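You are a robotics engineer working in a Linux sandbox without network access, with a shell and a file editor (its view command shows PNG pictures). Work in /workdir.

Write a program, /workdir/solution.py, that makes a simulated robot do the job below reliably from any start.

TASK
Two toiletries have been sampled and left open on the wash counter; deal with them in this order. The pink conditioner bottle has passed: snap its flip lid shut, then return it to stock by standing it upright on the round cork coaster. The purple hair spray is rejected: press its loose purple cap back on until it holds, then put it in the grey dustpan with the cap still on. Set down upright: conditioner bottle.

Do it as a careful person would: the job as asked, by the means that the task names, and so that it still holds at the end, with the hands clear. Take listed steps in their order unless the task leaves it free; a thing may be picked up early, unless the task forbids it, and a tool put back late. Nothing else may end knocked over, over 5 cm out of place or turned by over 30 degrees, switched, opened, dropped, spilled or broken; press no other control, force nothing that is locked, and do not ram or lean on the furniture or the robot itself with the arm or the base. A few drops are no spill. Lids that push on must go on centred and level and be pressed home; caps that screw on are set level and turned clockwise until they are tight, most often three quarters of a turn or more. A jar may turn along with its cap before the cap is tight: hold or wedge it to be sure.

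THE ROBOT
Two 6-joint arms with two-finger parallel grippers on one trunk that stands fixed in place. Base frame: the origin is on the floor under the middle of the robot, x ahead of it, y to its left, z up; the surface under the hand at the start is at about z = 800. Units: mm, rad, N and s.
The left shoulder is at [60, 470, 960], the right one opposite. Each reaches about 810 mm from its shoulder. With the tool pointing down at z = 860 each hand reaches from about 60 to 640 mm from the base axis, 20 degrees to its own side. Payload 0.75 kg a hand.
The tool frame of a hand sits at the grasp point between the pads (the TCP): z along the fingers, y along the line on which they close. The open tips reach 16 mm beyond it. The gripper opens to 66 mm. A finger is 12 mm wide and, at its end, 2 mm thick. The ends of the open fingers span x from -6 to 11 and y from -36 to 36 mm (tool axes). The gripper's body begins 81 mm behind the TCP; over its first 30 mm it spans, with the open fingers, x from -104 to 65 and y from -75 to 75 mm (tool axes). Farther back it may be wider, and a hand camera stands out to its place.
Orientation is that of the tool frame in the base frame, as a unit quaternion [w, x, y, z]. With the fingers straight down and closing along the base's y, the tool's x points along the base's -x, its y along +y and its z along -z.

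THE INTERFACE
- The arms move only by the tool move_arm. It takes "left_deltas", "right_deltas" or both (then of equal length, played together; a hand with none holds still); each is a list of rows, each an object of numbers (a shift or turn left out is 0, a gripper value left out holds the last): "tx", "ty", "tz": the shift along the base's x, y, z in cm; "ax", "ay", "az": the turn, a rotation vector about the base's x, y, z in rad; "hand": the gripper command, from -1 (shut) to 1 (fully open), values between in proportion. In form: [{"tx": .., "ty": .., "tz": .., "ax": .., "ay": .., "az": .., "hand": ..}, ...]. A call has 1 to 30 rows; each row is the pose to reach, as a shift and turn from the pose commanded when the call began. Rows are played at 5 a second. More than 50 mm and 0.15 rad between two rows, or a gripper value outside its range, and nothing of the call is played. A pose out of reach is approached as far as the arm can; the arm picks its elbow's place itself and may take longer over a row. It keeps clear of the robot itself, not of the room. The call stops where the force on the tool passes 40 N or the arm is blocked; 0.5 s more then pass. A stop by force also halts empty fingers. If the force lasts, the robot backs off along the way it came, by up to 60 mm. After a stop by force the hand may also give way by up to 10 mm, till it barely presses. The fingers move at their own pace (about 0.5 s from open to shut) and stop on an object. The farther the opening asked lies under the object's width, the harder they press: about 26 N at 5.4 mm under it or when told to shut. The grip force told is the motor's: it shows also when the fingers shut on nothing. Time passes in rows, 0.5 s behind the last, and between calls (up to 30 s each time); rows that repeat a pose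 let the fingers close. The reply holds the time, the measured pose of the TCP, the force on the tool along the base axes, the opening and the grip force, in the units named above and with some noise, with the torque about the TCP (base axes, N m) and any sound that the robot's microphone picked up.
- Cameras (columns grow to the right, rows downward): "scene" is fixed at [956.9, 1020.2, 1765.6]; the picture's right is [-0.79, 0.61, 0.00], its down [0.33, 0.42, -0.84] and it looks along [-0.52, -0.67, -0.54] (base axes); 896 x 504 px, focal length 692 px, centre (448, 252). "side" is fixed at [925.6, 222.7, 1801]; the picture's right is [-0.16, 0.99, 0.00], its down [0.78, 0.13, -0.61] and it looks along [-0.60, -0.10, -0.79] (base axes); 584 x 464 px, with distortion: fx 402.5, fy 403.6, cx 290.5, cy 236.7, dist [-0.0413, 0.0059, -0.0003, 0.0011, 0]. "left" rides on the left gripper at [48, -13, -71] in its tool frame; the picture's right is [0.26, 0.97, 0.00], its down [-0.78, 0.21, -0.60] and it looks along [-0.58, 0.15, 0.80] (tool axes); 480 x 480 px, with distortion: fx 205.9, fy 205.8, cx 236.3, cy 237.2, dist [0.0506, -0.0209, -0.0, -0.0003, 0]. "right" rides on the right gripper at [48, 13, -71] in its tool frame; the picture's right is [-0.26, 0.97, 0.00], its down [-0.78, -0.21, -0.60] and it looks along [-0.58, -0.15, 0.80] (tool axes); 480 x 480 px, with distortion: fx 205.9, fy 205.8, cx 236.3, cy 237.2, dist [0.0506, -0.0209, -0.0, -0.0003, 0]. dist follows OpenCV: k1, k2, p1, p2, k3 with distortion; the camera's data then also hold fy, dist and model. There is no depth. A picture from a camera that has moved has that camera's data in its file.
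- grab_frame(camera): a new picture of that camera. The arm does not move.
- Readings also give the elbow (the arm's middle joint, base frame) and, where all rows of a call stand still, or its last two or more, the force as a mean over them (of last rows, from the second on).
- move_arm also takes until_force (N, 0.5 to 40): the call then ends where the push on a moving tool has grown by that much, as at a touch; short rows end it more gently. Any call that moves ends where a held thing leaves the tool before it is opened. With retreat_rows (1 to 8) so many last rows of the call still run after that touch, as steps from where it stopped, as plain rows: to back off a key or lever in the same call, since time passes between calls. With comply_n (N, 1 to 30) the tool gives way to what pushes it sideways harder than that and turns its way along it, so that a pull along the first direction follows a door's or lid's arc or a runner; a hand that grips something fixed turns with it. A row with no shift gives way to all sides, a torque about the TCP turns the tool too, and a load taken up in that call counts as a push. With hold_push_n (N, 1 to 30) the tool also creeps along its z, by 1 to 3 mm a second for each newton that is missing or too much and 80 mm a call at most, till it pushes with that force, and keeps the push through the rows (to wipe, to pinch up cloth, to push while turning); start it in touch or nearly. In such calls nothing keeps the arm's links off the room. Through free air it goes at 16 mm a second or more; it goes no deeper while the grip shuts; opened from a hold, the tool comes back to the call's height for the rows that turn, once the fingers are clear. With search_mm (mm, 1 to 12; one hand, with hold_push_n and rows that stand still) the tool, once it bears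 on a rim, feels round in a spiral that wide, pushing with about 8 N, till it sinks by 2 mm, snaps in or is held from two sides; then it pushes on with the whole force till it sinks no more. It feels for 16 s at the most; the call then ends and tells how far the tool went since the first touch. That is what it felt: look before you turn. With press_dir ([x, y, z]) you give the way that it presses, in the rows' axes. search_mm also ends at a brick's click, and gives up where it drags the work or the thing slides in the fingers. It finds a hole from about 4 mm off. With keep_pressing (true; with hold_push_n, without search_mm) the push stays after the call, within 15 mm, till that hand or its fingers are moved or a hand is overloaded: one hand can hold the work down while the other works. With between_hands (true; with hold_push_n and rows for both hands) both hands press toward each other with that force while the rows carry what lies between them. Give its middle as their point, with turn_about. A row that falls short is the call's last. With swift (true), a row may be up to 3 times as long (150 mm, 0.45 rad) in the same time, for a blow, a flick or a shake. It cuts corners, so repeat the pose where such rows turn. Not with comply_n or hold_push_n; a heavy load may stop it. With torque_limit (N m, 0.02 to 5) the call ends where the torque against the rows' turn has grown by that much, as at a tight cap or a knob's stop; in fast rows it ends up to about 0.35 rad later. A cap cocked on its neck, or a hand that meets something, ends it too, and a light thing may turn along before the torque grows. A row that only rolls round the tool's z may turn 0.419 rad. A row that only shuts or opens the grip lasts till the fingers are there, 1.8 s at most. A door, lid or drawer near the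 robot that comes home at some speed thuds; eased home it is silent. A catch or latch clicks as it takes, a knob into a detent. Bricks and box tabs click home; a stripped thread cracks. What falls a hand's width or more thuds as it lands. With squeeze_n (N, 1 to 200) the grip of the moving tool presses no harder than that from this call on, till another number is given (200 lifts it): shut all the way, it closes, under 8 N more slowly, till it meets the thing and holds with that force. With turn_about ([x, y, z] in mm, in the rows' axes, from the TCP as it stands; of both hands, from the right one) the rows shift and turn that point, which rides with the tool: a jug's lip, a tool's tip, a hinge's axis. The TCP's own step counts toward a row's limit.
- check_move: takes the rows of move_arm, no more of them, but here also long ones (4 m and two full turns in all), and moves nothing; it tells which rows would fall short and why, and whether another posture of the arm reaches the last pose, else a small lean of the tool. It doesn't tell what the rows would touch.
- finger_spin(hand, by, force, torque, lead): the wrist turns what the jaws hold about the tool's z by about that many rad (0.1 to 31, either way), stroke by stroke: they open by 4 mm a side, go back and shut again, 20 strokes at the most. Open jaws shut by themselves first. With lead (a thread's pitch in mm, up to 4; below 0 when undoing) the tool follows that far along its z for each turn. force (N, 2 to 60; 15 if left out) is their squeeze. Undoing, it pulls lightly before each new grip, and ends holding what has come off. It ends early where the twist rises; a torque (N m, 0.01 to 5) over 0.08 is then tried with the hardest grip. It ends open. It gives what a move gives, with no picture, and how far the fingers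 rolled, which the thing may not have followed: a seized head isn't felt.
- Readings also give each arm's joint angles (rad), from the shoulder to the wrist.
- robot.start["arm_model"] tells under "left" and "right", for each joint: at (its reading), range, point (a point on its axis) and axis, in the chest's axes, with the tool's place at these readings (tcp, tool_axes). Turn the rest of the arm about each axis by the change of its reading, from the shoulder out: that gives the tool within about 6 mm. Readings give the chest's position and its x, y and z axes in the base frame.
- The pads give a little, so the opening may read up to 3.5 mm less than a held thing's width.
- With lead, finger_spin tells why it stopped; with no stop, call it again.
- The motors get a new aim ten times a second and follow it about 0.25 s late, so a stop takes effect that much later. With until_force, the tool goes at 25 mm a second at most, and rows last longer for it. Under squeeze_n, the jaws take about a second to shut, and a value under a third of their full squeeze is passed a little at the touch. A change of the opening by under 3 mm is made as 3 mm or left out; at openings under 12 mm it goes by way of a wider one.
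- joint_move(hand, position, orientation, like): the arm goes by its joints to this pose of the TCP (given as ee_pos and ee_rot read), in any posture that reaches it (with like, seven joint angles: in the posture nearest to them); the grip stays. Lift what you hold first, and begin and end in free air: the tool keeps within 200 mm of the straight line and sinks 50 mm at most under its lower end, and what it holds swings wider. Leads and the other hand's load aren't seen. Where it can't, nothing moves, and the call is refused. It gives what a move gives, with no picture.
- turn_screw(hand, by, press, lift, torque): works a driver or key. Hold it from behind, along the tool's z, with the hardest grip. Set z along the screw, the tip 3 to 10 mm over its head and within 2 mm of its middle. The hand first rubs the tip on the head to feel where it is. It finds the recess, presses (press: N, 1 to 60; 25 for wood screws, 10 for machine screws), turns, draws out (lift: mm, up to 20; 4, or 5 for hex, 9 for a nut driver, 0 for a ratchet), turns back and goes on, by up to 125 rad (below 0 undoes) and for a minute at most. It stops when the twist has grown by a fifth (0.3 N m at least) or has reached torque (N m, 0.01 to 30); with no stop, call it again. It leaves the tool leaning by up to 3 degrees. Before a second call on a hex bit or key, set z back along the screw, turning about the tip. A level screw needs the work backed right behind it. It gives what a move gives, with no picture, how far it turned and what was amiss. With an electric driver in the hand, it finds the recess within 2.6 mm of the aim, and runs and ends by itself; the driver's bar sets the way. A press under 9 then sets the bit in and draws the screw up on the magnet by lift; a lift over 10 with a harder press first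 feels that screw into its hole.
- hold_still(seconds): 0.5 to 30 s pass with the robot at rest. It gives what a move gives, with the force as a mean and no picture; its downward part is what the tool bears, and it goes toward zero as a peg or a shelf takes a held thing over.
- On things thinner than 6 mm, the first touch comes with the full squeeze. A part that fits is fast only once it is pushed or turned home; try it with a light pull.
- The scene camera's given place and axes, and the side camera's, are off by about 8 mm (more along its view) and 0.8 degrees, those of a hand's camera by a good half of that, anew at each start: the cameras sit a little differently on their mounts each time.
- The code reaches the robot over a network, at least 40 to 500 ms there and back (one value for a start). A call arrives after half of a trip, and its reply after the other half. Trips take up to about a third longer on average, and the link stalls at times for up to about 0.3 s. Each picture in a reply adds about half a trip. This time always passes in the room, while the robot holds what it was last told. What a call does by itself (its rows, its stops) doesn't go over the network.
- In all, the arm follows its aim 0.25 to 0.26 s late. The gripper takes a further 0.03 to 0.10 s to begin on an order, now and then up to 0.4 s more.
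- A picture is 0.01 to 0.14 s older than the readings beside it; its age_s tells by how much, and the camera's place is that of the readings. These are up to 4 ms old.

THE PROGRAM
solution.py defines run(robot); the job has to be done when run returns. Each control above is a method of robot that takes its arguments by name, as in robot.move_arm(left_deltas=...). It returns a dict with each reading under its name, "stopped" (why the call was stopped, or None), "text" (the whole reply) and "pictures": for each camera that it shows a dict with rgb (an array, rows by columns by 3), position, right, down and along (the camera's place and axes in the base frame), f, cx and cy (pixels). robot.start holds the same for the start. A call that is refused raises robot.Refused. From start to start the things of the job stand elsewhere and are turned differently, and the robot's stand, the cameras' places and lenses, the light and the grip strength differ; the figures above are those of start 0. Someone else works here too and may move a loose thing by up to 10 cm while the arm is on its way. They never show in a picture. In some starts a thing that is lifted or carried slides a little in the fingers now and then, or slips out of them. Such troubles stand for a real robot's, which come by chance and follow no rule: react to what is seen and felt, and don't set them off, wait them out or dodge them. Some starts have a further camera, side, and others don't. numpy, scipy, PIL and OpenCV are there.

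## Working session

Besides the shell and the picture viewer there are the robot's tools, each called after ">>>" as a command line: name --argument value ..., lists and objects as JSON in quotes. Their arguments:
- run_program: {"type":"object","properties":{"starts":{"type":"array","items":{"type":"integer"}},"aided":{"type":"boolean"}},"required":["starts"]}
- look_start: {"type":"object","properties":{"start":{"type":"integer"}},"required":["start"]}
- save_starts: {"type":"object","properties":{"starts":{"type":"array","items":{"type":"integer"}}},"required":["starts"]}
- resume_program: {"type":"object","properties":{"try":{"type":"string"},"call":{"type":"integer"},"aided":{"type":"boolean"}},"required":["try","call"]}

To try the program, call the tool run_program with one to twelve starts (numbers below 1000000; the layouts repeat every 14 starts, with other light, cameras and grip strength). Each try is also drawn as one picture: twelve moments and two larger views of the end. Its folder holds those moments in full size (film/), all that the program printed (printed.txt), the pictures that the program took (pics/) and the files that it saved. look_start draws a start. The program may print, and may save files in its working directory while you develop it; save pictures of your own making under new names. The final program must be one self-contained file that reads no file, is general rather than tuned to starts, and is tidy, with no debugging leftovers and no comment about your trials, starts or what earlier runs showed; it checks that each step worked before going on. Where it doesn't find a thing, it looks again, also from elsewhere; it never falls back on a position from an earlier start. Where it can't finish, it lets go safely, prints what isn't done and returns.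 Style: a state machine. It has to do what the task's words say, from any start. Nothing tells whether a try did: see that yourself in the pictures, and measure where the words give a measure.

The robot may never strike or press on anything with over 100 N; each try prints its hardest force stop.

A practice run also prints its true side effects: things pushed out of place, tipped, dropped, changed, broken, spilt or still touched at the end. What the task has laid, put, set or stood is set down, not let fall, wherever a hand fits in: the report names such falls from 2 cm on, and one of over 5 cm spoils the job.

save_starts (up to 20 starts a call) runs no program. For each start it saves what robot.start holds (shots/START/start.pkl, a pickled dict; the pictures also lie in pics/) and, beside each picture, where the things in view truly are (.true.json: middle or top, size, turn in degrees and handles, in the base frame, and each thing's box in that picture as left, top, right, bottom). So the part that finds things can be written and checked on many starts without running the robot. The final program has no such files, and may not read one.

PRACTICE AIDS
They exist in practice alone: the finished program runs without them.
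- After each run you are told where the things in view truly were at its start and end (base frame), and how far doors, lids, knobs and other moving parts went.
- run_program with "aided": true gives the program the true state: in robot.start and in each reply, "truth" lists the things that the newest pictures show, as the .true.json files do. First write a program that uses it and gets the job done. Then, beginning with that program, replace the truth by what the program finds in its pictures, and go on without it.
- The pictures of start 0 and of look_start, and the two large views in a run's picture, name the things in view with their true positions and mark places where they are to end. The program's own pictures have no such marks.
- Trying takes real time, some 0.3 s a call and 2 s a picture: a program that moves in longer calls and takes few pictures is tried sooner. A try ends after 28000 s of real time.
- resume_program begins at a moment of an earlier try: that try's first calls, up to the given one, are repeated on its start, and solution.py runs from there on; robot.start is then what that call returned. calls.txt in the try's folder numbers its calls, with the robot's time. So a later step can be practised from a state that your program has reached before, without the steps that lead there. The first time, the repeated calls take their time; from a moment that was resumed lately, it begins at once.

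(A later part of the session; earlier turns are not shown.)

View /workdir/dev/m0.png

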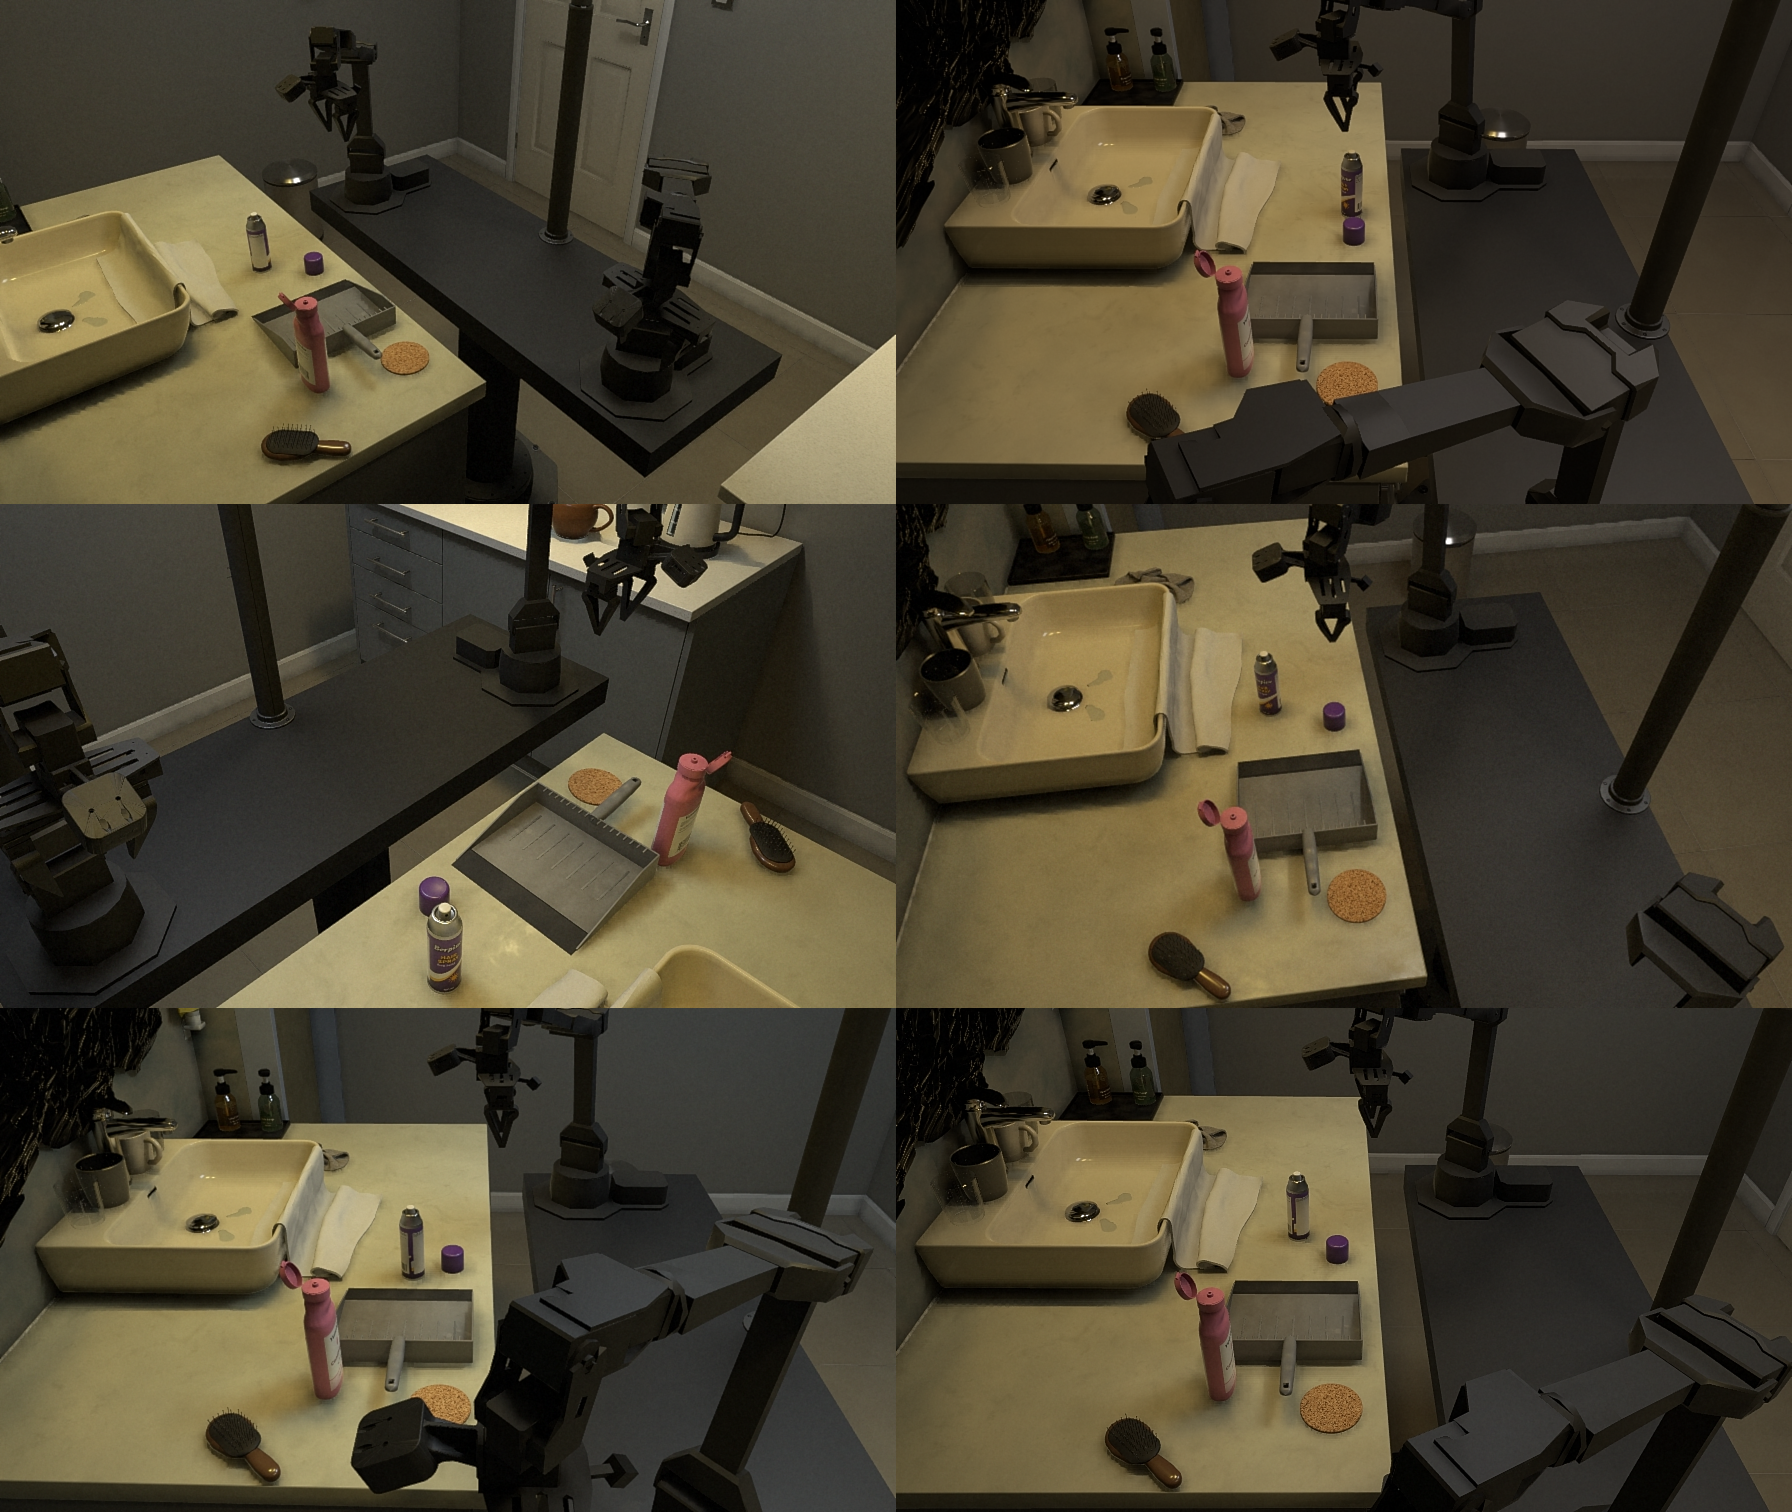

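View /workdir/dev/m1.png

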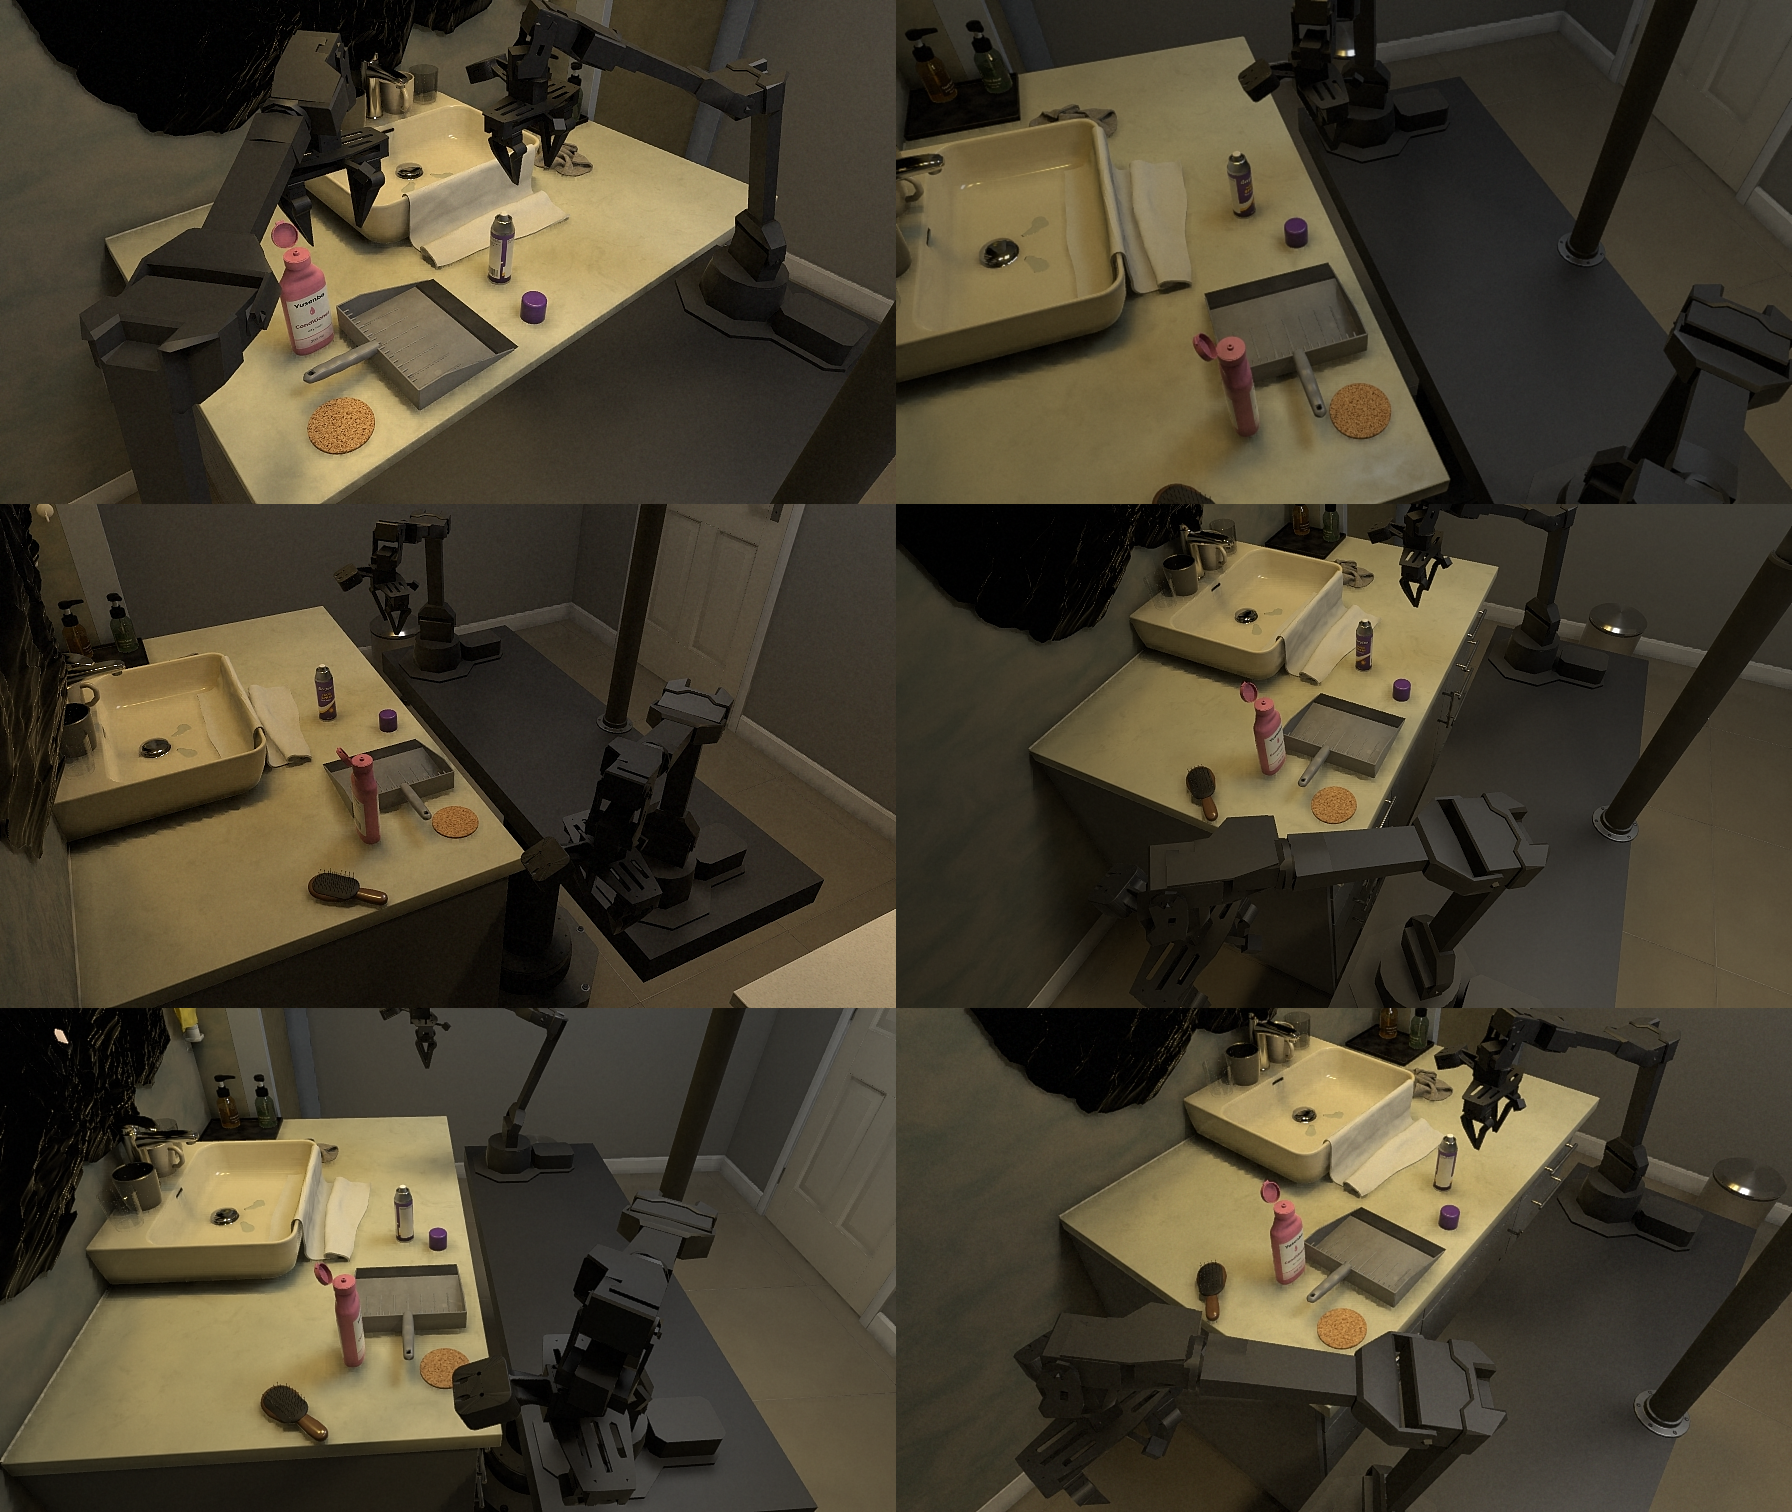

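View /workdir/dev/m2.png

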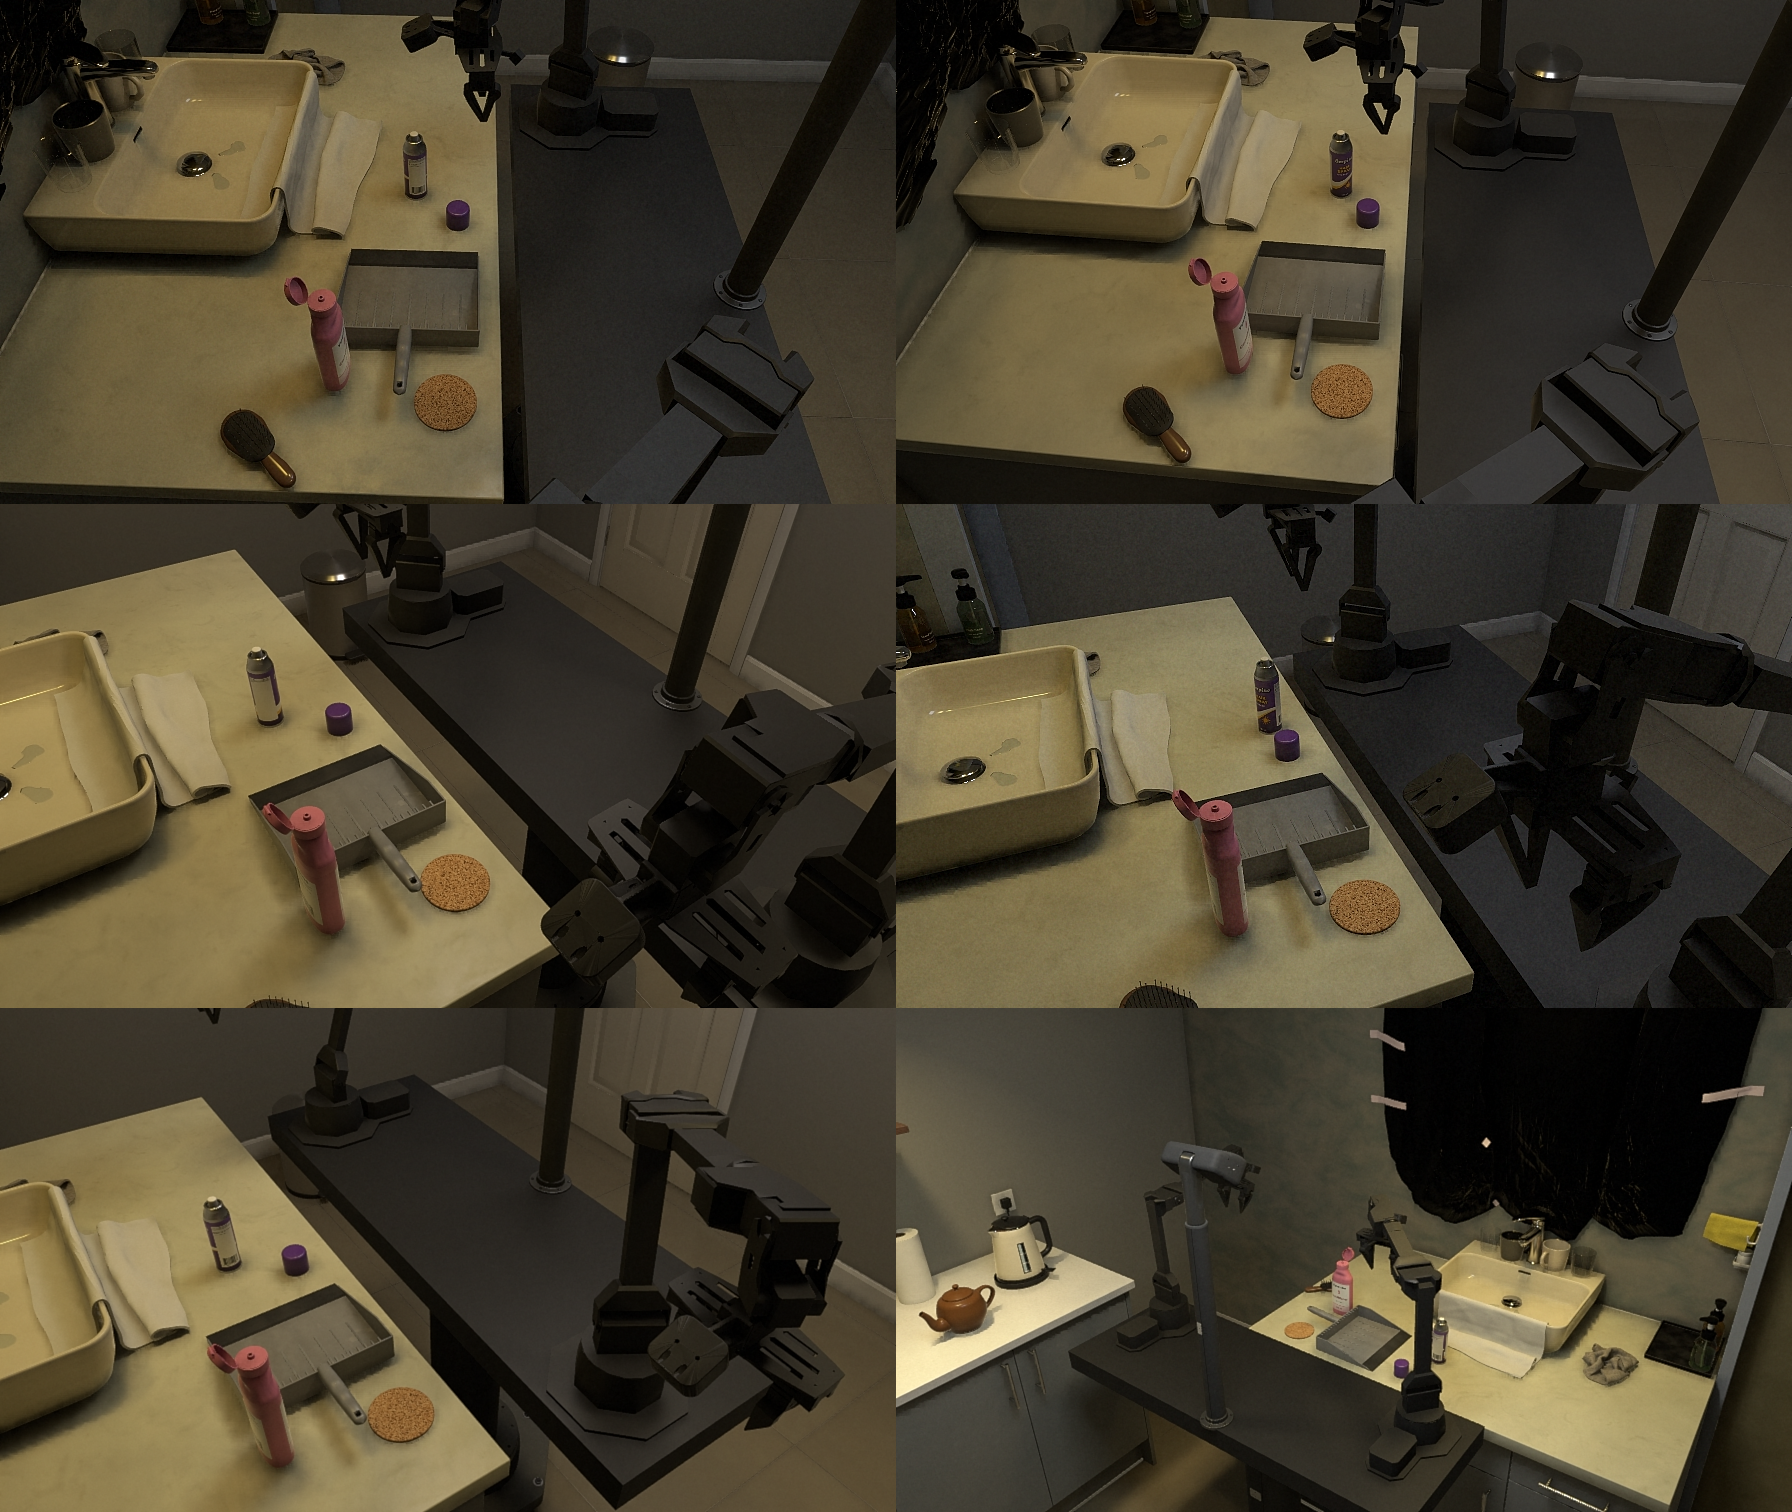

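```bash
cd /workdir; python3 -c "
import pickle,numpy as np,cv2
from PIL import Image
D=[pickle.load(open(f'shots/{s}/start.pkl','rb')) for s in range(20)]
ims=[D[s]['pictures']['side']['rgb'] for s in range(20)]
print([i.shape for i in ims])
for s in range(20): 
    p=D[s]['pictures']['side']; print(s,p['position'],p['f'], D[s]['pictures']['right']['f'],D[s]['pictures']['right']['dist'],D[s]['pictures']['left']['f'])
Image.fromarray(np.vstack([np.hstack([cv2.resize(i,(438,348)) for i in ims[i:i+4]]) for i in range(0,12,4)])).save('dev/m0.png')
def crop(s,c,box,k):
    im=D[s]['pictures'][c]['rgb'][box[1]:box[3],box[0]:box[2]]
    return cv2.resize(im,None,fx=k,fy=k,interpolation=cv2.INTER_CUBIC)
a=crop(14,'scene',(240,280,380,440),5); b=crop(2,'scene',(620,220,760,380),5); 
c=crop(2,'scene',(380,344,520,504),5); d=crop(6,'scene',(240,210,380,370),5)
Image.fromarray(np.vstack([np.hstack([a,b]),np.hstack([c,d])])).resize((1120,1280)).save('dev/m1.png')
"
```

```text
[(464, 584, 3), (464, 584, 3), (464, 584, 3), (464, 584, 3), (464, 584, 3), (464, 584, 3), (464, 584, 3), (464, 584, 3), (464, 584, 3), (464, 584, 3), (464, 584, 3), (464, 584, 3), (464, 584, 3), (464, 584, 3), (464, 584, 3), (464, 584, 3), (464, 584, 3), (464, 584, 3), (464, 584, 3), (464, 584, 3)]
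0 [ 925.6  222.7 1801. ] 402.5 205.9 [ 0.0506 -0.0209 -0.     -0.0003  0.    ] 205.9
1 [ 864.   122.5 1844.3] 388.6 205.9 [ 0.0506 -0.0209 -0.     -0.0003  0.    ] 205.9
2 [-183.7 1212.9 2008.5] 596.0 205.9 [ 0.0506 -0.0209 -0.     -0.0003  0.    ] 205.9
3 [ 613.6 -337.  1831.4] 487.0 205.9 [ 0.0506 -0.0209 -0.     -0.0003  0.    ] 205.9
4 [ 354.9 -326.4 1770.3] 378.2 205.9 [ 0.0506 -0.0209 -0.     -0.0003  0.    ] 205.9
5 [ 891.4  105.5 1832.6] 411.2 205.9 [ 0.0506 -0.0209 -0.     -0.0003  0.    ] 205.9
6 [ 508.4  689.  1433.2] 553.1 205.9 [ 0.0506 -0.0209 -0.     -0.0003  0.    ] 205.9
7 [ 685.2 -259.8 1833.1] 559.2 205.9 [ 0.0506 -0.0209 -0.     -0.0003  0.    ] 205.9
8 [ 526.  -646.  1655.7] 448.6 205.9 [ 0.0506 -0.0209 -0.     -0.0003  0.    ] 205.9
9 [ 664.9 1029.7 1967. ] 596.0 205.9 [ 0.0506 -0.0209 -0.     -0.0003  0.    ] 205.9
10 [ -97.9 -646.9 1634.4] 575.7 205.9 [ 0.0506 -0.0209 -0.     -0.0003  0.    ] 205.9
11 [ 712.3  732.1 1710.8] 521.8 205.9 [ 0.0506 -0.0209 -0.     -0.0003  0.    ] 205.9
12 [ 514.2 -351.6 1780.8] 494.2 205.9 [ 0.0506 -0.0209 -0.     -0.0003  0.    ] 205.9
13 [ 894.5 -373.6 2067.3] 596.0 205.9 [ 0.0506 -0.0209 -0.     -0.0003  0.    ] 205.9
14 [ -77.9  605.7 1599.9] 522.1 205.9 [ 0.0506 -0.0209 -0.     -0.0003  0.    ] 205.9
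15 [ 754.  1221.4 2080.9] 596.0 205.9 [ 0.0506 -0.0209 -0.     -0.0003  0.    ] 205.9
16 [ 647.7 -620.3 1723.7] 566.4 205.9 [ 0.0506 -0.0209 -0.     -0.0003  0.    ] 205.9
17 [ 678.   741.5 1467. ] 596.0 205.9 [ 0.0506 -0.0209 -0.     -0.0003  0.    ] 205.9
18 [-208.1  974.1 1878.4] 596.0 205.9 [ 0.0506 -0.0209 -0.     -0.0003  0.    ] 205.9
19 [ 208.5  738.1 1768.6] 596.0 205.9 [ 0.0506 -0.0209 -0.     -0.0003  0.    ] 205.9
```

View /workdir/dev/m0.png

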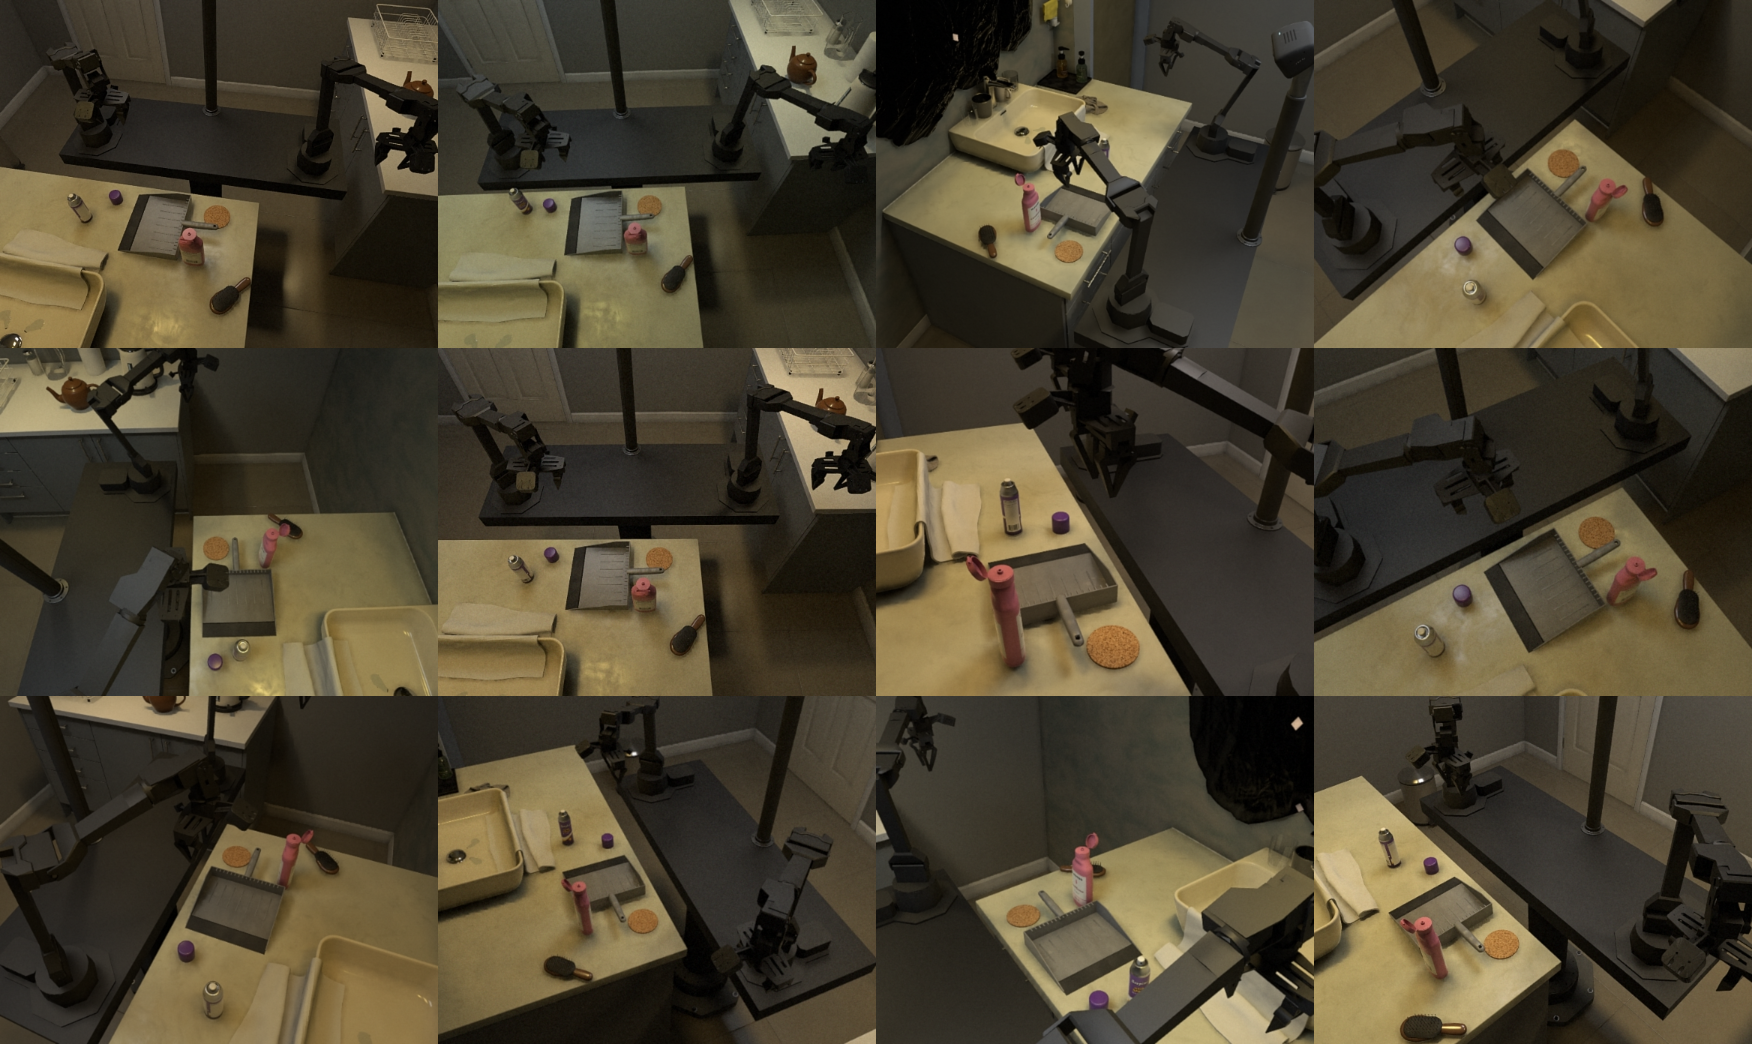

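View /workdir/dev/m1.png

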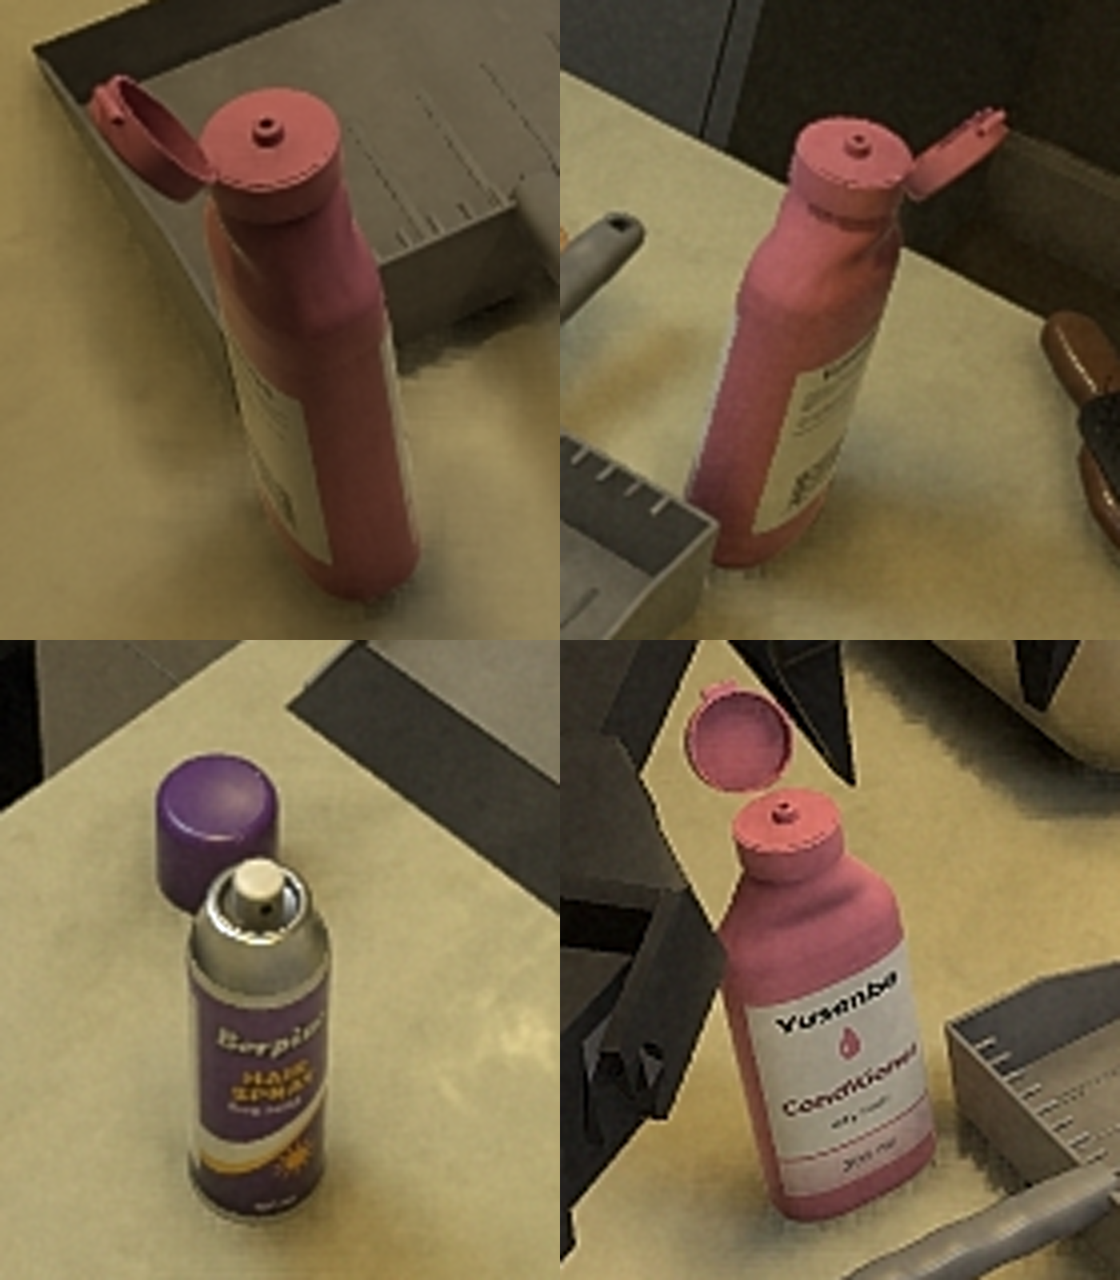

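```bash
cd /workdir; cat > dev/kin.py <<'E'
import numpy as np
from scipy.spatial.transform import Rotation as Rot
def fk(model, q, chest=np.array([0,0,960.])):
    R=np.eye(3); t=np.zeros(3); pts=[]
    for at,p,a,qi in zip(model['at'],model['point'],model['axis'],q):
        p=np.array(p); a=np.array(a)
        pts.append(R@p+t+chest)
        if not a.any(): continue
        Ri=Rot.from_rotvec(a/np.linalg.norm(a)*(qi-at)).as_matrix()
        t=t+R@(p-Ri@p); R=R@Ri
    return R@np.array(model['tcp'])+t+chest, R@np.array(model['tool_axes']).T, pts
if __name__=='__main__':
    import pickle
    d=pickle.load(open('/workdir/shots/0/start.pkl','rb'))
    np.set_printoptions(precision=3,suppress=True)
    for h in('left','right'):
        m=d['arm_model'][h]
        p,R,pts=fk(m,[0]*7); print(h,p,'\n',R,'\n',np.array(pts))
E
python3 dev/kin.py
cat > solution.py <<'E'
import numpy as np, pickle, os, sys, time
from scipy.spatial.transform import Rotation as Rot
LOG=[]
def rot(r,h):
    q=r[h+'_ee_rot']; return Rot.from_quat([q[1],q[2],q[3],q[0]])
def tool(yaw,pitch):
    # pitch: 0 = down, 90 = horizontal along yaw
    return Rot.from_euler('z',yaw,degrees=True)*Rot.from_euler('y',180-pitch,degrees=True)
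class Bot:
    def __init__(s,robot):
        s.robot=robot; s.r=robot.start; LOG.append(('start',{},robot.start))
    def call(s,name,**k):
        t=time.time()
        s.r=getattr(s.robot,name)(**k); LOG.append((name,k,s.r)); 
        print('>>',name,{a:b for a,b in k.items() if 'deltas' not in a},'pics',list(s.r.get('pictures',{})),'%.1fs'%(time.time()-t))
        return s.r
    def go(s,h,p,R=None,step=35,hand=None,**k):
        p0=np.array(s.r[h+'_ee_pos']); R0=rot(s.r,h)
        d=np.array(p)-p0; w=(R*R0.inv()).as_rotvec() if R is not None else np.zeros(3)
        n=int(max(1,np.ceil(np.linalg.norm(d)/step),np.ceil(np.linalg.norm(w)/.12)))
        rows=[dict(zip(('tx','ty','tz','ax','ay','az'),map(float,np.r_[d/10,w]*(i+1)/n))) for i in range(n)]
        if hand is not None: rows[0]['hand']=hand
        r=s.call('move_arm',**{h+'_deltas':rows},**k)
        print('   err',np.round(np.array(r[h+'_ee_pos'])-p,1),np.round(np.degrees((rot(r,h)*R.inv()).as_rotvec()),1) if R is not None else '',r[h+'_force'],r['clock'],r['stopped'])
        return r
def run(robot):
    print(os.getcwd(),os.listdir('.'),[a for a in dir(robot) if a[0]!='_'])
    b=Bot(robot)
    T={t['name']:t for t in robot.start['truth'] if 'centre' in t}
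    cap=np.array(T['lid']['centre']); can=np.array(T['hair spray can']['centre']); bot=np.array(T['conditioner bottle']['centre'])
    R=tool(30,0)
    r=b.go('right',[cap[0],cap[1],1000],R); print(r['text']); print(r.keys())
    b.go('right',[cap[0],cap[1],1000],R)
    b.go('right',[cap[0],cap[1],1000],R)
    r=b.call('grab_frame',camera='right'); print(r['text']); print(r.keys())
    r=b.call('hold_still',seconds=1); print(r['text'])
    for z in (930,880):
        b.go('right',[cap[0],cap[1],z],R);b.go('right',[cap[0],cap[1],z],R); b.call('grab_frame',camera='right')
    b.go('right',[cap[0],cap[1],1020],R)
    for dx in (0,40):
        p=[can[0]+dx*.87,can[1]+dx*.5,1010]
        b.go('right',p,R);b.go('right',p,R); b.call('grab_frame',camera='right')
    yaw=np.degrees(np.arctan2(bot[1]-470,bot[0]-60)); u=np.array([np.cos(np.radians(yaw)),np.sin(np.radians(yaw)),0])
    R=tool(yaw,45)
    for back,z in((200,1100),(120,1050),(70,1020)):
        p=bot-u*back; p[2]=z
        b.go('left',p,R);b.go('left',p,R); b.call('grab_frame',camera='left')
    r=b.call('check_move',left_deltas=[{'tx':60}]); print(r['text'])
    pickle.dump(LOG,open('log.pkl','wb'))
E
```

```text
left [ 119.586  470.061 1759.814] 
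 [[ 1.     0.001 -0.001]
 [-0.001  1.     0.   ]
 [ 0.001 -0.     1.   ]] 
 [[  60.     470.     911.9  ]
 [  60.     470.     960.   ]
 [  60.     470.     960.   ]
 [ 119.607  470.01  1260.023]
 [ 119.67   470.028 1459.939]
 [ 119.629  470.025 1560.027]
 [ 119.685  470.029 1664.775]]
right [ 119.419 -470.003 1759.736] 
 [[ 1.    -0.001 -0.001]
 [ 0.001  1.    -0.   ]
 [ 0.001  0.     1.   ]] 
 [[  60.    -470.     912.   ]
 [  60.    -470.     960.   ]
 [  60.    -470.     960.   ]
 [ 119.63  -470.006 1259.958]
 [ 119.555 -470.047 1459.932]
 [ 119.519 -469.997 1559.924]
 [ 119.488 -470.026 1664.731]]
```

>>> run_program --starts '[0]' --aided true

```text
start 0: the program crashed; ended at 7 s after 8 calls; force stops 0; side effects: none; picture: runs/002_start0/film.png
truly, at the start (base frame, mm): conditioner bottle flip lid middle [565.0, 70.0, 1012.0], turned to 120.0 degrees (shut 0.0, open 150.0); conditioner bottle middle [530.0, 70.0, 897.0], turned -90.0 degrees; coaster middle [350.0, 120.0, 803.0], turned -90.0 degrees; hair spray can middle [437.0, -367.0, 877.0], turned -88.0 degrees; dustpan top [420.0, -70.0, 805.0], turned -90.0 degrees; lid middle [340.0, -280.0, 821.0], turned -90.0 degrees; dustpan middle [420.0, -32.0, 832.0], turned -90.0 degrees
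truly, at the end (base frame, mm): conditioner bottle flip lid middle [565.0, 70.0, 1012.0], turned to 120.0 degrees (shut 0.0, open 150.0); conditioner bottle middle [530.0, 70.0, 897.0], turned -90.0 degrees; coaster middle [350.0, 120.0, 803.0], turned -90.0 degrees; hair spray can middle [437.0, -367.0, 877.0], turned -88.0 degrees; dustpan top [420.0, -70.0, 805.0], turned -90.0 degrees; lid middle [340.0, -280.0, 821.0], turned -90.0 degrees; dustpan middle [420.0, -32.0, 832.0], turned -90.0 degrees; towel middle [647.0, -414.0, 841.0], its own corners [[559.0, -227.0, 809.0], [519.0, -588.0, 809.0], [756.0, -595.0, 834.0], [756.0, -231.0, 832.0]], 45% lying open
truly, parts that move: conditioner bottle flip lid turns from 0 (shut) to 150 (open) degrees: 120 at the start, 120 to 120 on the way, 120 at the end
 tool's z of: [2.967, -2.967]
chest position: [-0.0, -0.1, 959.9]
chest axes: [[1.0, 0.0, 0.0], [0.0, 1.0, 0.0], [0.0, 0.0, 1.0]]
dict_keys(['stopped', 'text', 'clock', 'left_ee_pos', 'left_ee_rot', 'left_force', 'left_moment', 'left_opening', 'left_gripper_force', 'left_joint angles', 'left_elbow', 'right_ee_pos', 'right_ee_rot', 'right_force', 'right_moment', 'right_opening', 'right_gripper_force', 'right_joint angles', 'right_elbow', "right joints allow a turn about the tool's z of", 'chest position', 'chest axes', 'truth', 'pictures'])
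>> move_arm {} pics [] 1.3s
   err [-1.9 -2.4  1. ] [-0.1  0.1  0.3] [-6.1, -5.3, -0.6] 2.8 None
>> move_arm {} pics [] 1.2s
   err [-1.4 -0.1 -1.9] [-0.4  0.2  0.3] [-10.6, -8.3, -3.4] 3.5 None
>> grab_frame {'camera': 'right'} pics ['right'] 1.7s
taken
dict_keys(['stopped', 'text', 'taken', 'truth', 'pictures'])
>> hold_still {'seconds': 1} pics [] 2.0s
clock: 5.2
left_ee_pos: [284.5, 618.9, 1132.4]
left_ee_rot: [-0.012, -0.002, 1.0, -0.008]
left_force: [-0.5, -1.1, -2.4]
left_mean force: [-0.58, -1.06, -2.05]
left_moment: [0.18, -0.11, 0.04]
left_opening: 66.0
left_gripper_force: 0.0
left_joint angles: [-0.586, -0.253, 0.0, 1.599, 0.0, 1.826, -0.583]
left_elbow: [46.1, 460.0, 1264.9]
right_ee_pos: [338.8, -279.7, 998.6]
right_ee_rot: [-0.002, -0.261, 0.965, -0.002]
right_force: [-7.9, -7.6, -3.9]
right_mean force: [-9.63, -7.36, -3.66]
right_moment: [-0.04, 0.26, 0.01]
right_opening: 66.0
right_gripper_force: 0.1
right_joint angles: [0.6, -0.045, 0.0, 1.833, -0.003, 1.361, 0.072]
right_elbow: [98.0, -444.0, 1262.0]
chest position: [-0.0, -0.1, 959.9]
chest axes: [[1.0, 0.0, 0.0], [0.0, 1.0, 0.0], [0.0, 0.0, 1.0]]
>> move_arm {} pics [] 2.2s
   err [3.2 2.6 5.9] [ 0.7 -0.7  0. ] [2.0, 1.0, 6.5] 6.2 None
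>> move_arm {} pics [] 1.1s
   err [-0.2  0.  -1. ] [ 0.2 -0.2  0. ] [2.4, 1.2, 6.1] 7.0 None
>> grab_frame {'camera': 'right'} pics ['right'] 1.1s
Traceback (most recent call last):
  File "solution.py", line 38, in run
    b.go('right',[cap[0],cap[1],z],R);b.go('right',[cap[0],cap[1],z],R); b.call('grab_frame',camera='right')
    ~~~~^^^^^^^^^^^^^^^^^^^^^^^^^^^^^
  File "solution.py", line 18, in go
    p0=np.array(s.r[h+'_ee_pos']); R0=rot(s.r,h)
                ~~~^^^^^^^^^^^^^
KeyError: 'right_ee_pos'
```

```bash
cd /workdir; ls -R runs | head -50; head -c 3000 runs/002_start0/printed.txt; cat runs/002_start0/calls.txt | head -20 | cut -c1-300
```

```text
runs:
002_start0

runs/002_start0:
calls.txt
film
film.png
pics
printed.txt
solution.py

runs/002_start0/film:
00_0s.png
01_0s.png
02_0s.png
03_5s.png
04_5s.png
05_5s.png
06_5s.png
07_5s.png
08_5s.png
09_7s.png
10_7s.png
11_7s.png

runs/002_start0/pics:
000_left.json
000_left.png
000_right.json
000_right.png
000_scene.json
000_scene.png
000_side.json
000_side.png
004_right.json
004_right.png
009_right.json
009_right.png
/workdir/runs/002_start0 ['.link', 'solution.py', 'printed.txt', 'pics'] ['Refused', 'start']
>> move_arm {} pics [] 3.0s
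   err [-2.2 -1.9  1.4] [ 0.6  0.4 -0.3] [5.4, 3.5, 5.9] 1.9 None
clock: 1.9
left_ee_pos: [284.6, 618.8, 1132.3]
left_ee_rot: [-0.012, -0.002, 1.0, -0.008]
left_force: [-0.9, -2.0, -2.6]
left_moment: [0.21, -0.16, 0.08]
left_opening: 66.0
left_gripper_force: 0.0
left_joint angles: [-0.585, -0.253, 0.0, 1.599, 0.0, 1.826, -0.583]
left_elbow: [46.1, 460.0, 1264.9]
right_ee_pos: [337.8, -281.9, 1001.4]
right_ee_rot: [-0.002, -0.256, 0.967, 0.006]
right_force: [5.4, 3.5, 5.9]
right_moment: [-0.14, 0.31, -0.04]
right_opening: 66.0
right_gripper_force: 0.2
right_joint angles: [0.588, -0.058, 0.0, 1.836, 0.012, 1.365, 0.066]
right_elbow: [95.0, -446.9, 1263.2]
right joints allow a turn about the tool's z of: [2.967, -2.967]
chest position: [-0.0, -0.1, 959.9]
chest axes: [[1.0, 0.0, 0.0], [0.0, 1.0, 0.0], [0.0, 0.0, 1.0]]
dict_keys(['stopped', 'text', 'clock', 'left_ee_pos', 'left_ee_rot', 'left_force', 'left_moment', 'left_opening', 'left_gripper_force', 'left_joint angles', 'left_elbow', 'right_ee_pos', 'right_ee_rot', 'right_force', 'right_moment', 'right_opening', 'right_gripper_force', 'right_joint angles', 'right_elbow', "right joints allow a turn about the tool's z of", 'chest position', 'chest axes', 'truth', 'pictures'])
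>> move_arm {} pics [] 1.3s
   err [-1.9 -2.4  1. ] [-0.1  0.1  0.3] [-6.1, -5.3, -0.6] 2.8 None
>> move_arm {} pics [] 1.2s
   err [-1.4 -0.1 -1.9] [-0.4  0.2  0.3] [-10.6, -8.3, -3.4] 3.5 None
>> grab_frame {'camera': 'right'} pics ['right'] 1.7s
taken
dict_keys(['stopped', 'text', 'taken', 'truth', 'pictures'])
>> hold_still {'seconds': 1} pics [] 2.0s
clock: 5.2
left_ee_pos: [284.5, 618.9, 1132.4]
left_ee_rot: [-0.012, -0.002, 1.0, -0.008]
left_force: [-0.5, -1.1, -2.4]
left_mean force: [-0.58, -1.06, -2.05]
left_moment: [0.18, -0.11, 0.04]
left_opening: 66.0
left_gripper_force: 0.0
left_joint angles: [-0.586, -0.253, 0.0, 1.599, 0.0, 1.826, -0.583]
left_elbow: [46.1, 460.0, 1264.9]
right_ee_pos: [338.8, -279.7, 998.6]
right_ee_rot: [-0.002, -0.261, 0.965, -0.002]
right_force: [-7.9, -7.6, -3.9]
right_mean force: [-9.63, -7.36, -3.66]
right_moment: [-0.04, 0.26, 0.01]
right_opening: 66.0
right_gripper_force: 0.1
right_joint angles: [0.6, -0.045, 0.0, 1.833, -0.003, 1.361, 0.072]
right_elbow: [98.0, -444.0, 1262.0]
chest position: [-0.0, -0.1, 959.9]
chest axes: [[1.0, 0.0, 0.0], [0.0, 1.0, 0.0], [0.0, 0.0, 1.0]]
>> move_arm {} pics [] 2.2s
   err [3.2 2.6 5.9] [ 0.7 -0.7  0. ] [2.0, 1.0, 6.5] 6.2 None
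>> move_arm {} pics [] 1.1s
   err [-0.2  0.  -1. ] [ 0.2 -0.2  0. ] [2.4, 1.2, 6.1] 7.0 None
>> grab_frame {'camera': 'right'} pics ['right'] 1.1s
Traceback (most recent call last):
  File "so1 1.9 s move_arm
2 2.8 s move_arm
3 3.5 s move_arm
4 3.6 s grab_frame
5 5.2 s hold_still
6 6.2 s move_arm
7 7.0 s move_arm
8 7.1 s grab_frame
```

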